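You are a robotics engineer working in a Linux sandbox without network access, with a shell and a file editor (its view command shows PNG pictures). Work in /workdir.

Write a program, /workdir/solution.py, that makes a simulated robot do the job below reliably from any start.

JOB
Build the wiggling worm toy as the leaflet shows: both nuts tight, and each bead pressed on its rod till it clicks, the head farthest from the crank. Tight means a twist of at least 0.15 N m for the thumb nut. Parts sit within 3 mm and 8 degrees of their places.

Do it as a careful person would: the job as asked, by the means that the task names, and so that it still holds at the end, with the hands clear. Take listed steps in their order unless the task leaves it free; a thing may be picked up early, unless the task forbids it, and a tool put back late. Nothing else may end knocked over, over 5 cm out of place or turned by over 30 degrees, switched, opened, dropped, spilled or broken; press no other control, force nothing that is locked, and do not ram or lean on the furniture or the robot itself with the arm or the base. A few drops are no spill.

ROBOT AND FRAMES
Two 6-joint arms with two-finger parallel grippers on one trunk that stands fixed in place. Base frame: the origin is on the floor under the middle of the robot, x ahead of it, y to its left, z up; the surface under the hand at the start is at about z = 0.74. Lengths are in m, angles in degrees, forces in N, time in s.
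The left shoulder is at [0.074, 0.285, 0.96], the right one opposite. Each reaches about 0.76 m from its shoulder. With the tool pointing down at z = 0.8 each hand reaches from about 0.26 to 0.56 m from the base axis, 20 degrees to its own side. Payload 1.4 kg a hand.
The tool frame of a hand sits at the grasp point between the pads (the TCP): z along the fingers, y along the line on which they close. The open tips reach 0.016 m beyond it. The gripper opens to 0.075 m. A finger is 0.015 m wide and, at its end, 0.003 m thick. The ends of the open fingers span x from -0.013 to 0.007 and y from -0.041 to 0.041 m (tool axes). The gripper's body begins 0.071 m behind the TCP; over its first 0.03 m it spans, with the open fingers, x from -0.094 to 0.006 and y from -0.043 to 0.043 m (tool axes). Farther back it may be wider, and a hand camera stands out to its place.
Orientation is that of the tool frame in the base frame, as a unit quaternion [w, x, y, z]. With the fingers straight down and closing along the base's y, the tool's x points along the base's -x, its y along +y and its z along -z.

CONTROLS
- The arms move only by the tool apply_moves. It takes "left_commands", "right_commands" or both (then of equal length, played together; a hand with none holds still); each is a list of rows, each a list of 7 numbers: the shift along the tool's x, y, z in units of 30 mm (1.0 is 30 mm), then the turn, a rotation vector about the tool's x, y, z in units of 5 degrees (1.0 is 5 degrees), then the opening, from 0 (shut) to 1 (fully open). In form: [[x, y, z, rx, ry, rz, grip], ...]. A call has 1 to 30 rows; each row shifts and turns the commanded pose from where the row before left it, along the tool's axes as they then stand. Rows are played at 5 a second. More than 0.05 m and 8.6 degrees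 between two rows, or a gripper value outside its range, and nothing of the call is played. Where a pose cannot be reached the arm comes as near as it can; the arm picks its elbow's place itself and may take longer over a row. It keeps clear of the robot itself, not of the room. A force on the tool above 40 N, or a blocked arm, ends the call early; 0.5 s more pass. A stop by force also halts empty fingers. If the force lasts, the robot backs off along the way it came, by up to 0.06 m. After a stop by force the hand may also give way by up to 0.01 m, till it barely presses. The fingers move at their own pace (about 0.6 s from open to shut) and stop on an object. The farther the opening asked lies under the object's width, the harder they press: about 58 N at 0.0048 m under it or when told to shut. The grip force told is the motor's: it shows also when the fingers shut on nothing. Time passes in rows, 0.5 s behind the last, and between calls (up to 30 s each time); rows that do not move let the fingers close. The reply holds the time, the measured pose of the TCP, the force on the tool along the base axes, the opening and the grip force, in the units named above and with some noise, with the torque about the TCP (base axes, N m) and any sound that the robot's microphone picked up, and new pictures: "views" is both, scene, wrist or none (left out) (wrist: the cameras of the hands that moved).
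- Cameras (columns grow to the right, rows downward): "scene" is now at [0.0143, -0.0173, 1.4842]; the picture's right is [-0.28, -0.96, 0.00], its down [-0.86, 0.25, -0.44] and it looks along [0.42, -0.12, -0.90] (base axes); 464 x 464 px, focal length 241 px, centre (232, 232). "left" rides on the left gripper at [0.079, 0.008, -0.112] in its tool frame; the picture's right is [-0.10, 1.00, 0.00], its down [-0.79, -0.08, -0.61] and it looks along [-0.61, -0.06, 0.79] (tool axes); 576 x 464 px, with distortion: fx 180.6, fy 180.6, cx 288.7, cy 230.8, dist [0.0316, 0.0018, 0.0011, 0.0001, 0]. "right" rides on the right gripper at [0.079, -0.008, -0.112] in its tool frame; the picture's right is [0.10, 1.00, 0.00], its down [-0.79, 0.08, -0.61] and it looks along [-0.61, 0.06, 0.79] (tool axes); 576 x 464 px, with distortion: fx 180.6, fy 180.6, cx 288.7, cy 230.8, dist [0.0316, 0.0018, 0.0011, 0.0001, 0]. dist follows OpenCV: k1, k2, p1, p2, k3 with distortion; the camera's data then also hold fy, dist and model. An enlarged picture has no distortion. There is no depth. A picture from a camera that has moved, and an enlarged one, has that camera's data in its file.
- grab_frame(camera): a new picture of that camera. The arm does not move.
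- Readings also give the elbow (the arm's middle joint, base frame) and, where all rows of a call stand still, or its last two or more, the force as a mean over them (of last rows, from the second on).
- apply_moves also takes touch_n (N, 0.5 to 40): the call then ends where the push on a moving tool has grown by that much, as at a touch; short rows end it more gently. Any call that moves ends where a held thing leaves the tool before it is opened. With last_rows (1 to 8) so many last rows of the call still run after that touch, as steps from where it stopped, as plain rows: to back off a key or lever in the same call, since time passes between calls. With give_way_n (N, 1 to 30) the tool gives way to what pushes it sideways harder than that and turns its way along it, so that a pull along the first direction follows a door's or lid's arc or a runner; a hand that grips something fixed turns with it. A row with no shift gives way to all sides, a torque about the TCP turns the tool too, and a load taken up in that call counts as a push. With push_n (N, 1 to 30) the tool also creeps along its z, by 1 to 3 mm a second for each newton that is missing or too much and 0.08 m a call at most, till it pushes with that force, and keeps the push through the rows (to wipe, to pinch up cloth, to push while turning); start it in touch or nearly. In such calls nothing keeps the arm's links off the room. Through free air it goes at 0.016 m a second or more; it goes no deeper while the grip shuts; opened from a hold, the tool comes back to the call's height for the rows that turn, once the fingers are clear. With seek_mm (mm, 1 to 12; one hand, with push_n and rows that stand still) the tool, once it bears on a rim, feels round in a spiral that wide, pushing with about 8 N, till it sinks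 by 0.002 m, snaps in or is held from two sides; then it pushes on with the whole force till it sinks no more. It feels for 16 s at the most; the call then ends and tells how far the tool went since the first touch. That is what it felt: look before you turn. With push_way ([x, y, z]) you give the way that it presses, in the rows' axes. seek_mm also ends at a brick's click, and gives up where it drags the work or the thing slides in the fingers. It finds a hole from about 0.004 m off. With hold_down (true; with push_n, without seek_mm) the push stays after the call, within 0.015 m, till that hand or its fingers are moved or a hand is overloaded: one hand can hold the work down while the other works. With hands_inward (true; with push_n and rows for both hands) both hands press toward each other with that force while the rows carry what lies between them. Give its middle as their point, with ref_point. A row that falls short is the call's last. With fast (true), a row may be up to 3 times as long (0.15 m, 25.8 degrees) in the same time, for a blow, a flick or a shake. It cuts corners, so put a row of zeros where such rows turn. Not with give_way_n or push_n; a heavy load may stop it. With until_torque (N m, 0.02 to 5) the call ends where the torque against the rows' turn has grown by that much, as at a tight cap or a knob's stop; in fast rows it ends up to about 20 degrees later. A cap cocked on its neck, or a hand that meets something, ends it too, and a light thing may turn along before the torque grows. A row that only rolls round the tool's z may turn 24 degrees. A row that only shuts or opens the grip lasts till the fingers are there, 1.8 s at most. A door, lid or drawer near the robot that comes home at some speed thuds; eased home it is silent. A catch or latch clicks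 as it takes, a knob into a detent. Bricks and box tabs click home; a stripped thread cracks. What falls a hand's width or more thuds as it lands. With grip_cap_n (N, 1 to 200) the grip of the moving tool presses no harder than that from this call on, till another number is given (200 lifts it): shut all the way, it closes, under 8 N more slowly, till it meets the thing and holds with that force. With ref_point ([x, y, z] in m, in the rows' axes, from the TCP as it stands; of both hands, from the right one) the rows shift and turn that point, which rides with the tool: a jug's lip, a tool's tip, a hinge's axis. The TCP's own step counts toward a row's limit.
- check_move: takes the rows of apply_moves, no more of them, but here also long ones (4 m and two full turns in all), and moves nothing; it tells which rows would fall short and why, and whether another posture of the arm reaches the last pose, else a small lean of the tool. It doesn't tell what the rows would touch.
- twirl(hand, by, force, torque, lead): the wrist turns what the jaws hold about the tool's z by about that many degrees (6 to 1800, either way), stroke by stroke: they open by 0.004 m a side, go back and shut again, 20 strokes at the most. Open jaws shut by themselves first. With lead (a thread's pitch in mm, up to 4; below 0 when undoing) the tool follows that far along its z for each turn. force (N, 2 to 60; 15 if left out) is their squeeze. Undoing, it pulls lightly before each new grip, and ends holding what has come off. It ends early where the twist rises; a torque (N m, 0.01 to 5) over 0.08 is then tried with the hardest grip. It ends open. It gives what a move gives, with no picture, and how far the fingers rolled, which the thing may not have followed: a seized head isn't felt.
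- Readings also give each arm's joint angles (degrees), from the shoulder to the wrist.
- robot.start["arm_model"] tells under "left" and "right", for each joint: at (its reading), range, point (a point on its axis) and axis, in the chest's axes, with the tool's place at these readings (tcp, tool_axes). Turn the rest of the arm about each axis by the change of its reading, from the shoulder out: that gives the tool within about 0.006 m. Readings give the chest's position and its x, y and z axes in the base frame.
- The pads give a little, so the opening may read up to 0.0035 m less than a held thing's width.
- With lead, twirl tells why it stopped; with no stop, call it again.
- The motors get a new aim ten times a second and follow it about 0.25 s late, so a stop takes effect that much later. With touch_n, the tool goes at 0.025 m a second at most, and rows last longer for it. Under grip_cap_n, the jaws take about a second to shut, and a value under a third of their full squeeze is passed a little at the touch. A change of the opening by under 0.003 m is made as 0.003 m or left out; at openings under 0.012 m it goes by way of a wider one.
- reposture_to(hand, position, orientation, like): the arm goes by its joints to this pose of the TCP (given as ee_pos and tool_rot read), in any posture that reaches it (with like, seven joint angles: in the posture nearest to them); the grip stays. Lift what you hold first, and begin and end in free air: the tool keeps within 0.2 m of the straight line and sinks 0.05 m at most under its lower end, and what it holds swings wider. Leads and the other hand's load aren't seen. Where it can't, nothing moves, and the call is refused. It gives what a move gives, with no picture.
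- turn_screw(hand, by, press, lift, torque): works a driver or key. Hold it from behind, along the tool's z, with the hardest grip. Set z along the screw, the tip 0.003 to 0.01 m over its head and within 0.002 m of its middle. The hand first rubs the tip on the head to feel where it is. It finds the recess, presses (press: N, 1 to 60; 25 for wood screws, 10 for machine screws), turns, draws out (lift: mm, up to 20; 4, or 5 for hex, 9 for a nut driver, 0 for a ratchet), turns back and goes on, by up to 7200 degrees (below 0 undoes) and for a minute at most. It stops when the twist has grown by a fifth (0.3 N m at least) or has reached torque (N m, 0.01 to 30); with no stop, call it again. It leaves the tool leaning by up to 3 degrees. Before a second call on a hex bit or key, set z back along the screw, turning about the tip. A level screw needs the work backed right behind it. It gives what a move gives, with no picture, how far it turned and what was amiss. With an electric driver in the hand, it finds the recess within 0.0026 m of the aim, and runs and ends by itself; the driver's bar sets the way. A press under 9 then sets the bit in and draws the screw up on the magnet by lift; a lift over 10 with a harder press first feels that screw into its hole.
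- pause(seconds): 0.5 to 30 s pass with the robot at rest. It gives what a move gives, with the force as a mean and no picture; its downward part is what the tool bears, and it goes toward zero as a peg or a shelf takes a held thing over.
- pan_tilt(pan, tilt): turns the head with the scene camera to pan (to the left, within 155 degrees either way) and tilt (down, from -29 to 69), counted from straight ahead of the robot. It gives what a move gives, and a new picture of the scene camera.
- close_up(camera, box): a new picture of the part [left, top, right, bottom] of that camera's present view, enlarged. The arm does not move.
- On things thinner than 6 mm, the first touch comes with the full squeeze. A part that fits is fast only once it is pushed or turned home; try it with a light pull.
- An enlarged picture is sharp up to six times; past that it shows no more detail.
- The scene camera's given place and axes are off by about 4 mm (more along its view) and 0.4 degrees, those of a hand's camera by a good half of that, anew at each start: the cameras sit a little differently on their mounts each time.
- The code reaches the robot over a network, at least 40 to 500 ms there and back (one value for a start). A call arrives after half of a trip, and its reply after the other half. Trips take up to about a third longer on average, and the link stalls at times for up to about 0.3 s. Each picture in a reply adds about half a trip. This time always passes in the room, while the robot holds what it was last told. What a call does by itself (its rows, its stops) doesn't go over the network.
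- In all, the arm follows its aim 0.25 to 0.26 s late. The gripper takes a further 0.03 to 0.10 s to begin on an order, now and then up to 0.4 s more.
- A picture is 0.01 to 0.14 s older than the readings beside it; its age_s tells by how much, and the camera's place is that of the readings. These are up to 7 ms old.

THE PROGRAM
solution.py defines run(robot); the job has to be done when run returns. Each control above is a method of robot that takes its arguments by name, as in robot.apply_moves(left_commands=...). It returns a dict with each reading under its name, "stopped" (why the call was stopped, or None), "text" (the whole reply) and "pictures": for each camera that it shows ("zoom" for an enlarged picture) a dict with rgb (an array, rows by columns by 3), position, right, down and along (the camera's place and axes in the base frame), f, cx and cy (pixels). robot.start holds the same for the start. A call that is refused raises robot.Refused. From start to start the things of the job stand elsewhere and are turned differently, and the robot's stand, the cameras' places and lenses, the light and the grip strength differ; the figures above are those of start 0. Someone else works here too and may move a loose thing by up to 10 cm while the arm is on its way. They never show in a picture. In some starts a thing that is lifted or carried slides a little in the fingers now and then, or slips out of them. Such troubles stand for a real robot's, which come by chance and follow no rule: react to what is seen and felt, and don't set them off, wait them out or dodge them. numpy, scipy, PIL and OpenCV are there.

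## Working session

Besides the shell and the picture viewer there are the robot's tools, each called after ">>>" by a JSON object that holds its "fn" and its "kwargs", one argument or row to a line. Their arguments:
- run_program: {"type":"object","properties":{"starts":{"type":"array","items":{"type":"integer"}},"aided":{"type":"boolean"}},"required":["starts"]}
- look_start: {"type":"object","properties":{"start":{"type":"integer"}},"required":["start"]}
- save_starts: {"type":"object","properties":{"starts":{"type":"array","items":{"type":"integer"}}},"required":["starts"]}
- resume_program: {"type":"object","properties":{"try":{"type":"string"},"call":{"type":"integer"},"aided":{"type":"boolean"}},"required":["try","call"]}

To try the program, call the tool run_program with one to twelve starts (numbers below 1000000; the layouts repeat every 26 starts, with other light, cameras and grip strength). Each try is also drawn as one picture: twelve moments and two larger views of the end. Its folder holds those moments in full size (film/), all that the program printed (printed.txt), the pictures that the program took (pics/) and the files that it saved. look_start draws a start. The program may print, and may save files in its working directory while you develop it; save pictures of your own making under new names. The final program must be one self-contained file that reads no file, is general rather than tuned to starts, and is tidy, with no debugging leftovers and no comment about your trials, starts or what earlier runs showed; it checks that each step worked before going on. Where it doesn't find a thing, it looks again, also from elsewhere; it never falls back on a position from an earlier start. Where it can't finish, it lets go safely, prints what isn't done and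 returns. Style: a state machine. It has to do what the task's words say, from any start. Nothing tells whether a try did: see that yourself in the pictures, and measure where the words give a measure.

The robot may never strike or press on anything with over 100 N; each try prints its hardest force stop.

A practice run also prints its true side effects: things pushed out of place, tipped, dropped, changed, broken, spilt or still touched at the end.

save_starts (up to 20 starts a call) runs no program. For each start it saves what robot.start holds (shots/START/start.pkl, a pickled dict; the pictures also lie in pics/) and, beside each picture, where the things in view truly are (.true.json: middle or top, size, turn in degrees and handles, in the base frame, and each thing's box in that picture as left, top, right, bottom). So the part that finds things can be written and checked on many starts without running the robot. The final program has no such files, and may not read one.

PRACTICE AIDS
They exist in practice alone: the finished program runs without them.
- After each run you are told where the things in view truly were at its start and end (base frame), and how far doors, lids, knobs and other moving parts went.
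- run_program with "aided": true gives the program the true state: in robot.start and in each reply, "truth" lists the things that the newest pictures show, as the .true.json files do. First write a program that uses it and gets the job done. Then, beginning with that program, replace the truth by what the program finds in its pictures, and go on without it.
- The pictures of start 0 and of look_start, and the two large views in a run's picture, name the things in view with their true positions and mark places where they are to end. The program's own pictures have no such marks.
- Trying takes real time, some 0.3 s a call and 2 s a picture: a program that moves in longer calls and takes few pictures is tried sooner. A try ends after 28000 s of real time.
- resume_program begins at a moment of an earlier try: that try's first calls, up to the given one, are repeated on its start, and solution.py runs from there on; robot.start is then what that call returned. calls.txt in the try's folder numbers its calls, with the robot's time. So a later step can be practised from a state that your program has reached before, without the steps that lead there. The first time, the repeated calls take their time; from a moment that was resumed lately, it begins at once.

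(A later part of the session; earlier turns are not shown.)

>>> {"fn": "run_program", "kwargs": {
  "starts": [26,28,30,32,34,35,42,43,44,51],
  "aided": true
}}

```text
start 26: the program ran to its end; ended at 114 s after 68 calls; force stops 0; side effects: none; picture: runs/025_start26/film.png
truly, at the start (base frame, m): guide bar middle [0.215, -0.063, 0.758], turned -90.0 degrees; grass card middle [0.46, -0.063, 0.773], turned -90.0 degrees; push rod middle [0.27, 0.204, 0.791], turned -90.0 degrees; push rod middle [0.32, 0.204, 0.791], turned -90.0 degrees; push rod middle [0.37, 0.204, 0.791], turned -90.0 degrees; push rod middle [0.42, 0.204, 0.791], turned -90.0 degrees; push rod middle [0.27, 0.156, 0.791], turned -90.0 degrees; push rod middle [0.32, 0.156, 0.791], turned -90.0 degrees; push rod middle [0.37, 0.156, 0.791], turned -90.0 degrees; push rod middle [0.42, 0.156, 0.791], turned -90.0 degrees; thumb nut middle [0.277, -0.093, 0.755], turned 32.0 degrees; thumb nut middle [0.184, -0.257, 0.755], turned -65.0 degrees; head bead middle [0.346, -0.449, 0.753], turned 133.0 degrees; body bead middle [0.261, -0.27, 0.762], turned 123.0 degrees; body bead middle [0.43, -0.363, 0.762], turned -90.0 degrees; body bead middle [0.285, -0.16, 0.762], turned 21.0 degrees
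truly, at the end (base frame, m): guide bar middle [0.215, -0.063, 0.758], turned -90.0 degrees; grass card middle [0.46, -0.063, 0.773], turned -90.0 degrees; push rod middle [0.27, 0.204, 0.791], turned -90.0 degrees; push rod middle [0.32, 0.204, 0.791], turned -90.0 degrees; push rod middle [0.37, 0.204, 0.791], turned -90.0 degrees; push rod middle [0.42, 0.204, 0.791], turned -90.0 degrees; push rod middle [0.27, 0.156, 0.791], turned -90.0 degrees; push rod middle [0.32, 0.156, 0.791], turned -90.0 degrees; push rod middle [0.37, 0.156, 0.791], turned -90.0 degrees; thumb nut middle [0.277, -0.093, 0.755], turned 32.0 degrees; thumb nut middle [0.184, -0.257, 0.755], turned -65.0 degrees; head bead middle [0.346, -0.449, 0.753], turned 133.0 degrees; body bead middle [0.261, -0.27, 0.762], turned 123.0 degrees; body bead middle [0.43, -0.363, 0.762], turned -90.0 degrees; body bead middle [0.285, -0.16, 0.762], turned 21.0 degrees; body bead middle [0.46, -0.41, 0.753], turned 78.0 degrees

start 28: the program ran to its end; ended at 128 s after 68 calls; force stops 0; side effects: none; picture: runs/025_start28/film.png
truly, at the start (base frame, m): guide bar middle [0.315, -0.063, 0.758], turned -90.0 degrees; grass card middle [0.56, -0.063, 0.773], turned -90.0 degrees; push rod middle [0.37, 0.204, 0.791], turned -90.0 degrees; push rod middle [0.42, 0.204, 0.791], turned -90.0 degrees; push rod middle [0.47, 0.204, 0.791], turned -90.0 degrees; push rod middle [0.52, 0.204, 0.791], turned -90.0 degrees; push rod middle [0.37, 0.156, 0.791], turned -90.0 degrees; push rod middle [0.42, 0.156, 0.791], turned -90.0 degrees; push rod middle [0.47, 0.156, 0.791], turned -90.0 degrees; push rod middle [0.52, 0.156, 0.791], turned -90.0 degrees; thumb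 nut middle [0.257, 0.048, 0.752], turned -163.0 degrees; thumb nut middle [0.252, -0.164, 0.746], turned 134.0 degrees; head bead middle [0.575, -0.445, 0.753], turned -39.0 degrees; body bead middle [0.279, -0.302, 0.762], turned 29.0 degrees; body bead middle [0.53, -0.363, 0.762], turned -90.0 degrees; body bead middle [0.363, -0.223, 0.762], turned -81.0 degrees
truly, at the end (base frame, m): guide bar middle [0.315, -0.063, 0.758], turned -90.0 degrees; grass card middle [0.56, -0.063, 0.773], turned -90.0 degrees; push rod middle [0.37, 0.204, 0.791], turned -90.0 degrees; push rod middle [0.42, 0.204, 0.791], turned -90.0 degrees; push rod middle [0.37, 0.156, 0.791], turned -90.0 degrees; push rod middle [0.42, 0.156, 0.791], turned -90.0 degrees; push rod middle [0.47, 0.156, 0.791], turned -90.0 degrees; thumb nut middle [0.257, 0.048, 0.752], turned -163.0 degrees; thumb nut middle [0.252, -0.164, 0.746], turned 134.0 degrees; head bead middle [0.575, -0.445, 0.753], turned -39.0 degrees; body bead middle [0.279, -0.302, 0.762], turned 29.0 degrees; body bead middle [0.53, -0.363, 0.762], turned -90.0 degrees; body bead middle [0.363, -0.223, 0.762], turned -81.0 degrees; body bead middle [0.335, -0.363, 0.762], turned -90.0 degrees; body bead middle [0.337, -0.279, 0.762], turned -160.0 degrees; body bead middle [0.55, -0.234, 0.762], turned -137.0 degrees

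start 30: the program ran to its end; ended at 118 s after 65 calls; force stops 0; side effects: none; picture: runs/025_start30/film.png
truly, at the start (base frame, m): guide bar middle [0.306, 0.125, 0.755], turned -90.0 degrees; grass card middle [0.61, 0.037, 0.773], turned -90.0 degrees; push rod middle [0.42, 0.304, 0.791], turned -90.0 degrees; push rod middle [0.47, 0.304, 0.791], turned -90.0 degrees; push rod middle [0.57, 0.304, 0.791], turned -90.0 degrees; push rod middle [0.42, 0.256, 0.791], turned -90.0 degrees; push rod middle [0.52, 0.256, 0.791], turned -90.0 degrees; push rod middle [0.57, 0.256, 0.791], turned -90.0 degrees; thumb nut middle [0.427, -0.027, 0.755], turned -107.0 degrees; thumb nut middle [0.357, -0.099, 0.755], turned 82.0 degrees; head bead middle [0.553, -0.309, 0.753], turned -49.0 degrees; body bead middle [0.423, 0.044, 0.762], turned -41.0 degrees; body bead middle [0.58, -0.263, 0.762], turned -90.0 degrees; body bead middle [0.403, -0.222, 0.762], turned 77.0 degrees; body bead middle [0.336, -0.351, 0.753], turned 120.0 degrees; body bead middle [0.42, -0.13, 0.762], turned -108.0 degrees
truly, at the end (base frame, m): guide bar middle [0.306, 0.125, 0.755], turned -90.0 degrees; grass card middle [0.61, 0.037, 0.773], turned -90.0 degrees; push rod middle [0.42, 0.304, 0.791], turned -90.0 degrees; push rod middle [0.47, 0.304, 0.791], turned -90.0 degrees; push rod middle [0.42, 0.256, 0.791], turned -90.0 degrees; thumb nut middle [0.427, -0.027, 0.755], turned -107.0 degrees; thumb nut middle [0.357, -0.099, 0.755], turned 82.0 degrees; head bead middle [0.553, -0.309, 0.753], turned -49.0 degrees; body bead middle [0.423, 0.044, 0.762], turned -41.0 degrees; body bead middle [0.58, -0.263, 0.762], turned -90.0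 degrees; body bead middle [0.403, -0.222, 0.762], turned 77.0 degrees; body bead middle [0.336, -0.351, 0.753], turned 120.0 degrees; body bead middle [0.42, -0.13, 0.762], turned -108.0 degrees; body bead middle [0.577, -0.175, 0.762], turned 170.0 degrees; body bead middle [0.462, -0.278, 0.762], turned 178.0 degrees; cam shaft middle [0.511, 0.027, 0.795], turned to -0.0 degrees (shut 0.0, open 360.0)
truly, parts that move: cam shaft turns from 0 (shut) to 360 (open) degrees: -0 at the start, -0 to -0 on the way, -0 at the end

start 32: the program ran to its end; ended at 89 s after 50 calls; force stops 0; side effects: none; picture: runs/025_start32/film.png
truly, at the start (base frame, m): guide bar middle [0.353, -0.019, 0.758], turned 89.0 degrees; grass card middle [0.61, -0.113, 0.773], turned -90.0 degrees; push rod middle [0.42, 0.154, 0.791], turned -90.0 degrees; push rod middle [0.47, 0.154, 0.791], turned -90.0 degrees; push rod middle [0.52, 0.154, 0.791], turned -90.0 degrees; push rod middle [0.57, 0.154, 0.791], turned -90.0 degrees; push rod middle [0.42, 0.106, 0.791], turned -90.0 degrees; push rod middle [0.47, 0.106, 0.791], turned -90.0 degrees; push rod middle [0.52, 0.106, 0.791], turned -90.0 degrees; push rod middle [0.57, 0.106, 0.791], turned -90.0 degrees; thumb nut middle [0.32, -0.22, 0.755], turned 172.0 degrees; thumb nut middle [0.433, -0.054, 0.755], turned 30.0 degrees; head bead middle [0.632, -0.485, 0.753], turned -167.0 degrees; body bead middle [0.334, -0.313, 0.762], turned -31.0 degrees; body bead middle [0.43, -0.134, 0.762], turned -114.0 degrees; body bead middle [0.354, -0.44, 0.762], turned 141.0 degrees
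truly, at the end (base frame, m): guide bar middle [0.353, -0.019, 0.758], turned 89.0 degrees; grass card middle [0.61, -0.113, 0.773], turned -90.0 degrees; push rod middle [0.42, 0.154, 0.791], turned -90.0 degrees; push rod middle [0.47, 0.154, 0.791], turned -90.0 degrees; push rod middle [0.42, 0.106, 0.791], turned -90.0 degrees; push rod middle [0.47, 0.106, 0.791], turned -90.0 degrees; push rod middle [0.52, 0.106, 0.791], turned -90.0 degrees; thumb nut middle [0.32, -0.22, 0.755], turned 172.0 degrees; thumb nut middle [0.433, -0.054, 0.755], turned 30.0 degrees; head bead middle [0.632, -0.485, 0.753], turned -167.0 degrees; body bead middle [0.334, -0.313, 0.762], turned -31.0 degrees; body bead middle [0.58, -0.413, 0.762], turned -90.0 degrees; body bead middle [0.43, -0.134, 0.762], turned -114.0 degrees; body bead middle [0.354, -0.44, 0.762], turned 141.0 degrees; body bead middle [0.418, -0.252, 0.762], turned 118.0 degrees; body bead middle [0.58, -0.353, 0.762], turned -90.0 degrees

start 34: the program ran to its end; ended at 116 s after 67 calls; force stops 0; side effects: none; picture: runs/025_start34/film.png
truly, at the start (base frame, m): guide bar middle [0.265, 0.094, 0.758], turned -93.0 degrees; grass card middle [0.51, 0.037, 0.773], turned -90.0 degrees; push rod middle [0.32, 0.304, 0.791], turned -90.0 degrees; push rod middle [0.37, 0.304, 0.791], turned -90.0 degrees; push rod middle [0.42, 0.304, 0.791], turned -90.0 degrees; push rod middle [0.47, 0.304, 0.791], turned -90.0 degrees; push rod middle [0.32, 0.256, 0.791], turned -90.0 degrees; push rod middle [0.37, 0.256, 0.791], turned -90.0 degrees; push rod middle [0.42, 0.256, 0.791], turned -90.0 degrees; push rod middle [0.47, 0.256, 0.791], turned -90.0 degrees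; thumb nut middle [0.209, 0.084, 0.753], turned 101.0 degrees; thumb nut middle [0.276, -0.137, 0.755], turned 62.0 degrees; head bead middle [0.222, -0.357, 0.753], turned 164.0 degrees; body bead middle [0.59, -0.22, 0.762], turned -93.0 degrees; body bead middle [0.48, -0.263, 0.762], turned -90.0 degrees; body bead middle [0.196, -0.195, 0.753], turned 111.0 degrees
truly, at the end (base frame, m): guide bar middle [0.265, 0.094, 0.758], turned -93.0 degrees; grass card middle [0.51, 0.037, 0.773], turned -90.0 degrees; push rod middle [0.32, 0.304, 0.791], turned -90.0 degrees; push rod middle [0.37, 0.304, 0.791], turned -90.0 degrees; thumb nut middle [0.209, 0.084, 0.753], turned 101.0 degrees; thumb nut middle [0.276, -0.137, 0.755], turned 62.0 degrees; head bead middle [0.222, -0.357, 0.753], turned 164.0 degrees; body bead middle [0.59, -0.22, 0.762], turned -93.0 degrees; body bead middle [0.48, -0.263, 0.762], turned -90.0 degrees; body bead middle [0.196, -0.195, 0.753], turned 111.0 degrees; body bead middle [0.532, -0.289, 0.762], turned 107.0 degrees; body bead middle [0.301, -0.223, 0.762], turned -69.0 degrees; body bead middle [0.51, -0.206, 0.762], turned -84.0 degrees; body bead middle [0.371, -0.26, 0.762], turned 135.0 degrees; toy frame middle [0.407, 0.037, 0.803], turned -90.0 degrees; wiggler project board middle [0.48, 0.025, 0.755], turned -90.0 degrees
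truly, parts that move: cam shaft turns from 0 (shut) to 360 (open) degrees: -0 at the start, -0 to -0 on the way, -0 at the end

start 35: the program ran to its end; ended at 147 s after 90 calls; force stops 0; side effects: none; picture: runs/025_start35/film.png
truly, at the start (base frame, m): guide bar middle [0.415, -0.063, 0.758], turned -90.0 degrees; grass card middle [0.66, -0.063, 0.773], turned -90.0 degrees; push rod middle [0.47, 0.204, 0.791], turned -90.0 degrees; push rod middle [0.52, 0.204, 0.791], turned -90.0 degrees; push rod middle [0.57, 0.204, 0.791], turned -90.0 degrees; push rod middle [0.62, 0.204, 0.791], turned -90.0 degrees; push rod middle [0.47, 0.156, 0.791], turned -90.0 degrees; push rod middle [0.52, 0.156, 0.791], turned -90.0 degrees; push rod middle [0.57, 0.156, 0.791], turned -90.0 degrees; push rod middle [0.62, 0.156, 0.791], turned -90.0 degrees; thumb nut middle [0.48, -0.048, 0.755], turned -168.0 degrees; thumb nut middle [0.357, -0.084, 0.752], turned -154.0 degrees; head bead middle [0.561, -0.465, 0.753], turned 171.0 degrees; body bead middle [0.462, -0.331, 0.762], turned -93.0 degrees; body bead middle [0.63, -0.363, 0.762], turned -90.0 degrees; body bead middle [0.352, -0.231, 0.753], turned 53.0 degrees
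truly, at the end (base frame, m): guide bar middle [0.415, -0.063, 0.758], turned -90.0 degrees; grass card middle [0.66, -0.063, 0.773], turned -90.0 degrees; push rod middle [0.47, 0.204, 0.791], turned -90.0 degrees; push rod middle [0.47, 0.156, 0.791], turned -90.0 degrees; push rod middle [0.52, 0.156, 0.791], turned -90.0 degrees; thumb nut middle [0.48, -0.048, 0.755], turned -168.0 degrees; thumb nut middle [0.357, -0.084, 0.752], turned -154.0 degrees; head bead middle [0.561, -0.465, 0.753], turned 171.0 degrees; body bead middle [0.462, -0.331, 0.762], turned -93.0 degrees; body bead middle [0.63, -0.363, 0.762], turned -90.0 degrees; body bead middle [0.352, -0.231, 0.753], turned 53.0 degrees; body bead middle [0.442, -0.408, 0.754], turned 110.0 degrees; body bead middle [0.474, -0.193, 0.762], turned -169.0 degrees; body bead middle [0.631, -0.224, 0.762], turned 106.0 degrees; body bead middle [0.378, -0.44, 0.753], turned -144.0 degrees; cam shaft middle [0.561, -0.073, 0.795], turned to -0.0 degrees (shut 0.0, open 360.0)
truly, parts that move: cam shaft turns from 0 (shut) to 360 (open) degrees: -0 at the start, -0 to -0 on the way, -0 at the end

start 42: the program ran to its end; ended at 94 s after 54 calls; force stops 0; side effects: none; picture: runs/025_start42/film.png
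truly, at the start (base frame, m): guide bar middle [0.265, 0.037, 0.758], turned -90.0 degrees; grass card middle [0.51, 0.037, 0.773], turned -90.0 degrees; push rod middle [0.32, 0.304, 0.791], turned -90.0 degrees; push rod middle [0.37, 0.304, 0.791], turned -90.0 degrees; push rod middle [0.42, 0.304, 0.791], turned -90.0 degrees; push rod middle [0.47, 0.304, 0.791], turned -90.0 degrees; push rod middle [0.32, 0.256, 0.791], turned -90.0 degrees; push rod middle [0.37, 0.256, 0.791], turned -90.0 degrees; push rod middle [0.42, 0.256, 0.791], turned -90.0 degrees; push rod middle [0.47, 0.256, 0.791], turned -90.0 degrees; thumb nut middle [0.207, 0.048, 0.752], turned -117.0 degrees; thumb nut middle [0.412, -0.213, 0.755], turned -91.0 degrees; head bead middle [0.457, -0.329, 0.753], turned -79.0 degrees; body bead middle [0.23, -0.215, 0.762], turned 33.0 degrees; body bead middle [0.542, -0.266, 0.762], turned -177.0 degrees; body bead middle [0.378, -0.16, 0.762], turned 72.0 degrees
truly, at the end (base frame, m): guide bar middle [0.265, 0.037, 0.758], turned -90.0 degrees; grass card middle [0.51, 0.037, 0.773], turned -90.0 degrees; push rod middle [0.32, 0.304, 0.791], turned -90.0 degrees; push rod middle [0.37, 0.304, 0.791], turned -90.0 degrees; push rod middle [0.42, 0.304, 0.791], turned -90.0 degrees; push rod middle [0.47, 0.304, 0.791], turned -90.0 degrees; push rod middle [0.32, 0.256, 0.791], turned -90.0 degrees; push rod middle [0.37, 0.256, 0.791], turned -90.0 degrees; push rod middle [0.42, 0.256, 0.791], turned -90.0 degrees; thumb nut middle [0.207, 0.048, 0.752], turned -117.0 degrees; thumb nut middle [0.412, -0.213, 0.755], turned -91.0 degrees; head bead middle [0.457, -0.329, 0.753], turned -79.0 degrees; body bead middle [0.23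, -0.215, 0.762], turned 33.0 degrees; body bead middle [0.542, -0.266, 0.762], turned -177.0 degrees; body bead middle [0.378, -0.16, 0.762], turned 72.0 degrees; body bead middle [0.285, -0.263, 0.762], turned -90.0 degrees

start 43: the program ran to its end; ended at 128 s after 79 calls; force stops 0; side effects: none; picture: runs/025_start43/film.png
truly, at the start (base frame, m): guide bar middle [0.365, -0.063, 0.758], turned -90.0 degrees; grass card middle [0.61, -0.063, 0.773], turned -90.0 degrees; push rod middle [0.42, 0.204, 0.791], turned -90.0 degrees; push rod middle [0.47, 0.204, 0.791], turned -90.0 degrees; push rod middle [0.52, 0.204, 0.791], turned -90.0 degrees; push rod middle [0.57, 0.204, 0.791], turned -90.0 degrees; push rod middle [0.42, 0.156, 0.791], turned -90.0 degrees; push rod middle [0.47, 0.156, 0.791], turned -90.0 degrees; push rod middle [0.52, 0.156, 0.791], turned -90.0 degrees; push rod middle [0.57, 0.156, 0.791], turned -90.0 degrees; thumb nut middle [0.419, 0.04, 0.755], turned -108.0 degrees; thumb nut middle [0.41, -0.206, 0.755], turned 5.0 degrees; head bead middle [0.457, -0.409, 0.753], turned -133.0 degrees; body bead middle [0.324, -0.26, 0.762], turned 131.0 degrees; body bead middle [0.58, -0.363, 0.762], turned -90.0 degrees; body bead middle [0.483, -0.256, 0.762], turned 172.0 degrees
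truly, at the end (base frame, m): guide bar middle [0.365, -0.063, 0.758], turned -90.0 degrees; grass card middle [0.61, -0.063, 0.773], turned -90.0 degrees; push rod middle [0.42, 0.204, 0.791], turned -90.0 degrees; push rod middle [0.47, 0.204, 0.791], turned -90.0 degrees; push rod middle [0.42, 0.156, 0.791], turned -90.0 degrees; push rod middle [0.47, 0.156, 0.791], turned -90.0 degrees; push rod middle [0.52, 0.156, 0.791], turned -90.0 degrees; thumb nut middle [0.419, 0.04, 0.755], turned -108.0 degrees; thumb nut middle [0.41, -0.206, 0.755], turned 5.0 degrees; head bead middle [0.457, -0.409, 0.753], turned -133.0 degrees; body bead middle [0.324, -0.26, 0.762], turned 131.0 degrees; body bead middle [0.58, -0.363, 0.762], turned -90.0 degrees; body bead middle [0.483, -0.256, 0.762], turned 172.0 degrees; body bead middle [0.296, -0.362, 0.753], turned 8.0 degrees; body bead middle [0.663, -0.357, 0.762], turned 175.0 degrees; body bead middle [0.595, -0.218, 0.762], turned 91.0 degrees

start 44: the program ran to its end; ended at 121 s after 65 calls; force stops 0; side effects: none; picture: runs/025_start44/film.png
truly, at the start (base frame, m): guide bar middle [0.415, -0.013, 0.758], turned -90.0 degrees; grass card middle [0.66, -0.013, 0.773], turned -90.0 degrees; push rod middle [0.47, 0.254, 0.791], turned -90.0 degrees; push rod middle [0.52, 0.254, 0.791], turned -90.0 degrees; push rod middle [0.57, 0.254, 0.791], turned -90.0 degrees; push rod middle [0.62, 0.254, 0.791], turned -90.0 degrees; push rod middle [0.47, 0.206, 0.791], turned -90.0 degrees; push rod middle [0.52, 0.206, 0.791], turned -90.0 degrees; push rod middle [0.57, 0.206, 0.791], turned -90.0 degrees; thumb nut middle [0.352, 0.052, 0.746], turned -23.0 degrees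; thumb nut middle [0.36, -0.098, 0.753], turned 34.0 degrees; head bead middle [0.548, -0.394, 0.753], turned 140.0 degrees; body bead middle [0.417, -0.212, 0.762], turned 149.0 degrees; body bead middle [0.63, -0.313, 0.762], turned -90.0 degrees; body bead middle [0.481, -0.198, 0.762], turned -126.0 degrees; body bead middle [0.477, -0.359, 0.753], turned -8.0 degrees
truly, at the end (base frame, m): guide bar middle [0.415, -0.013, 0.758], turned -90.0 degrees; grass card middle [0.66, -0.013, 0.773], turned -90.0 degrees; push rod middle [0.47, 0.206, 0.791], turned -90.0 degrees; thumb nut middle [0.352, 0.052, 0.746], turned -23.0 degrees; thumb nut middle [0.36, -0.098, 0.753], turned 34.0 degrees; head bead middle [0.548, -0.394, 0.753], turned 140.0 degrees; body bead middle [0.417, -0.212, 0.762], turned 149.0 degrees; body bead middle [0.63, -0.313, 0.762], turned -90.0 degrees; body bead middle [0.481, -0.198, 0.762], turned -126.0 degrees; body bead middle [0.477, -0.359, 0.753], turned -8.0 degrees; body bead middle [0.656, -0.27, 0.762], turned -174.0 degrees; body bead middle [0.66, -0.224, 0.762], turned -40.0 degrees; body bead middle [0.5, -0.313, 0.762], turned -90.0 degrees; cam shaft middle [0.561, -0.023, 0.795], turned to -0.0 degrees (shut 0.0, open 360.0); toy frame middle [0.557, -0.013, 0.803], turned -90.0 degrees; wiggler project board middle [0.63, -0.025, 0.755], turned -90.0 degrees
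truly, parts that move: cam shaft turns from 0 (shut) to 360 (open) degrees: -0 at the start, -0 to -0 on the way, -0 at the end

start 51: the program ran to its end; ended at 143 s after 84 calls; force stops 0; side effects: none; picture: runs/025_start51/film.png
truly, at the start (base frame, m): guide bar middle [0.265, -0.013, 0.758], turned -90.0 degrees; grass card middle [0.51, -0.013, 0.773], turned -90.0 degrees; push rod middle [0.32, 0.254, 0.791], turned -90.0 degrees; push rod middle [0.37, 0.254, 0.791], turned -90.0 degrees; push rod middle [0.42, 0.254, 0.791], turned -90.0 degrees; push rod middle [0.47, 0.254, 0.791], turned -90.0 degrees; push rod middle [0.32, 0.206, 0.791], turned -90.0 degrees; push rod middle [0.37, 0.206, 0.791], turned -90.0 degrees; push rod middle [0.42, 0.206, 0.791], turned -90.0 degrees; push rod middle [0.47, 0.206, 0.791], turned -90.0 degrees; thumb nut middle [0.208, 0.057, 0.752], turned -77.0 degrees; thumb nut middle [0.243, -0.209, 0.755], turned 153.0 degrees; head bead middle [0.392, -0.376, 0.753], turned -179.0 degrees; body bead middle [0.314, -0.164, 0.762], turned -29.0 degrees; body bead middle [0.48, -0.313, 0.762], turned -90.0 degrees; body bead middle [0.253, -0.291, 0.762], turned 151.0 degrees
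truly, at the end (base frame, m): guide bar middle [0.265, -0.013, 0.758], turned -90.0 degrees; grass card middle [0.51, -0.013, 0.773], turned -90.0 degrees; push rod middle [0.32, 0.254, 0.791], turned -90.0 degrees; push rod middle [0.37, 0.254, 0.791], turned -90.0 degrees; push rod middle [0.42, 0.254, 0.791], turned -90.0 degrees; push rod middle [0.32, 0.206, 0.791], turned -90.0 degrees; push rod middle [0.37, 0.206, 0.791], turned -90.0 degrees; thumb nut middle [0.208, 0.057, 0.752], turned -77.0 degrees; thumb nut middle [0.243, -0.209, 0.755], turned 153.0 degrees; head bead middle [0.392, -0.376, 0.753], turned -179.0 degrees; body bead middle [0.314, -0.164, 0.762], turned -29.0 degrees; body bead middle [0.48, -0.313, 0.762], turned -90.0 degrees; body bead middle [0.253, -0.291, 0.762], turned 151.0 degrees; body bead middle [0.282, -0.377, 0.753], turned -115.0 degrees; body bead middle [0.363, -0.215, 0.762], turned -94.0 degrees; body bead middle [0.5, -0.215, 0.762], turned -132.0 degrees
the left hand doesn't see the mat
```

```bash
cd /workdir && ls runs | tail -30 && wc -l src/*.py && df -h . && free -m
```

```text
007_start7
007_start8
007_start9
008_start0
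008_start3
009_start15
010_start14
011_start12
012_start15
013_start15
016_start15
017_start15
018_start15
019_start15
020_start15
021_start15
022_start15
023_start15
024_start12
024_start15
025_start26
025_start28
025_start30
025_start32
025_start34
025_start35
025_start42
025_start43
025_start44
025_start51
  336 src/arm.py
  110 src/dev.py
  312 src/find.py
  126 src/fit.py
    7 src/head.py
  446 src/job.py
  160 src/kin.py
  171 src/kit.py
  156 src/plan.py
  187 src/view.py
 2011 total
Filesystem      Size  Used Avail Use% Mounted on
/dev/vda        252G  3.0G   79G   4% /
               total        used        free      shared  buff/cache   available
Mem:            3984         353        3285          13         574        3631
Swap:              0           0           0
```

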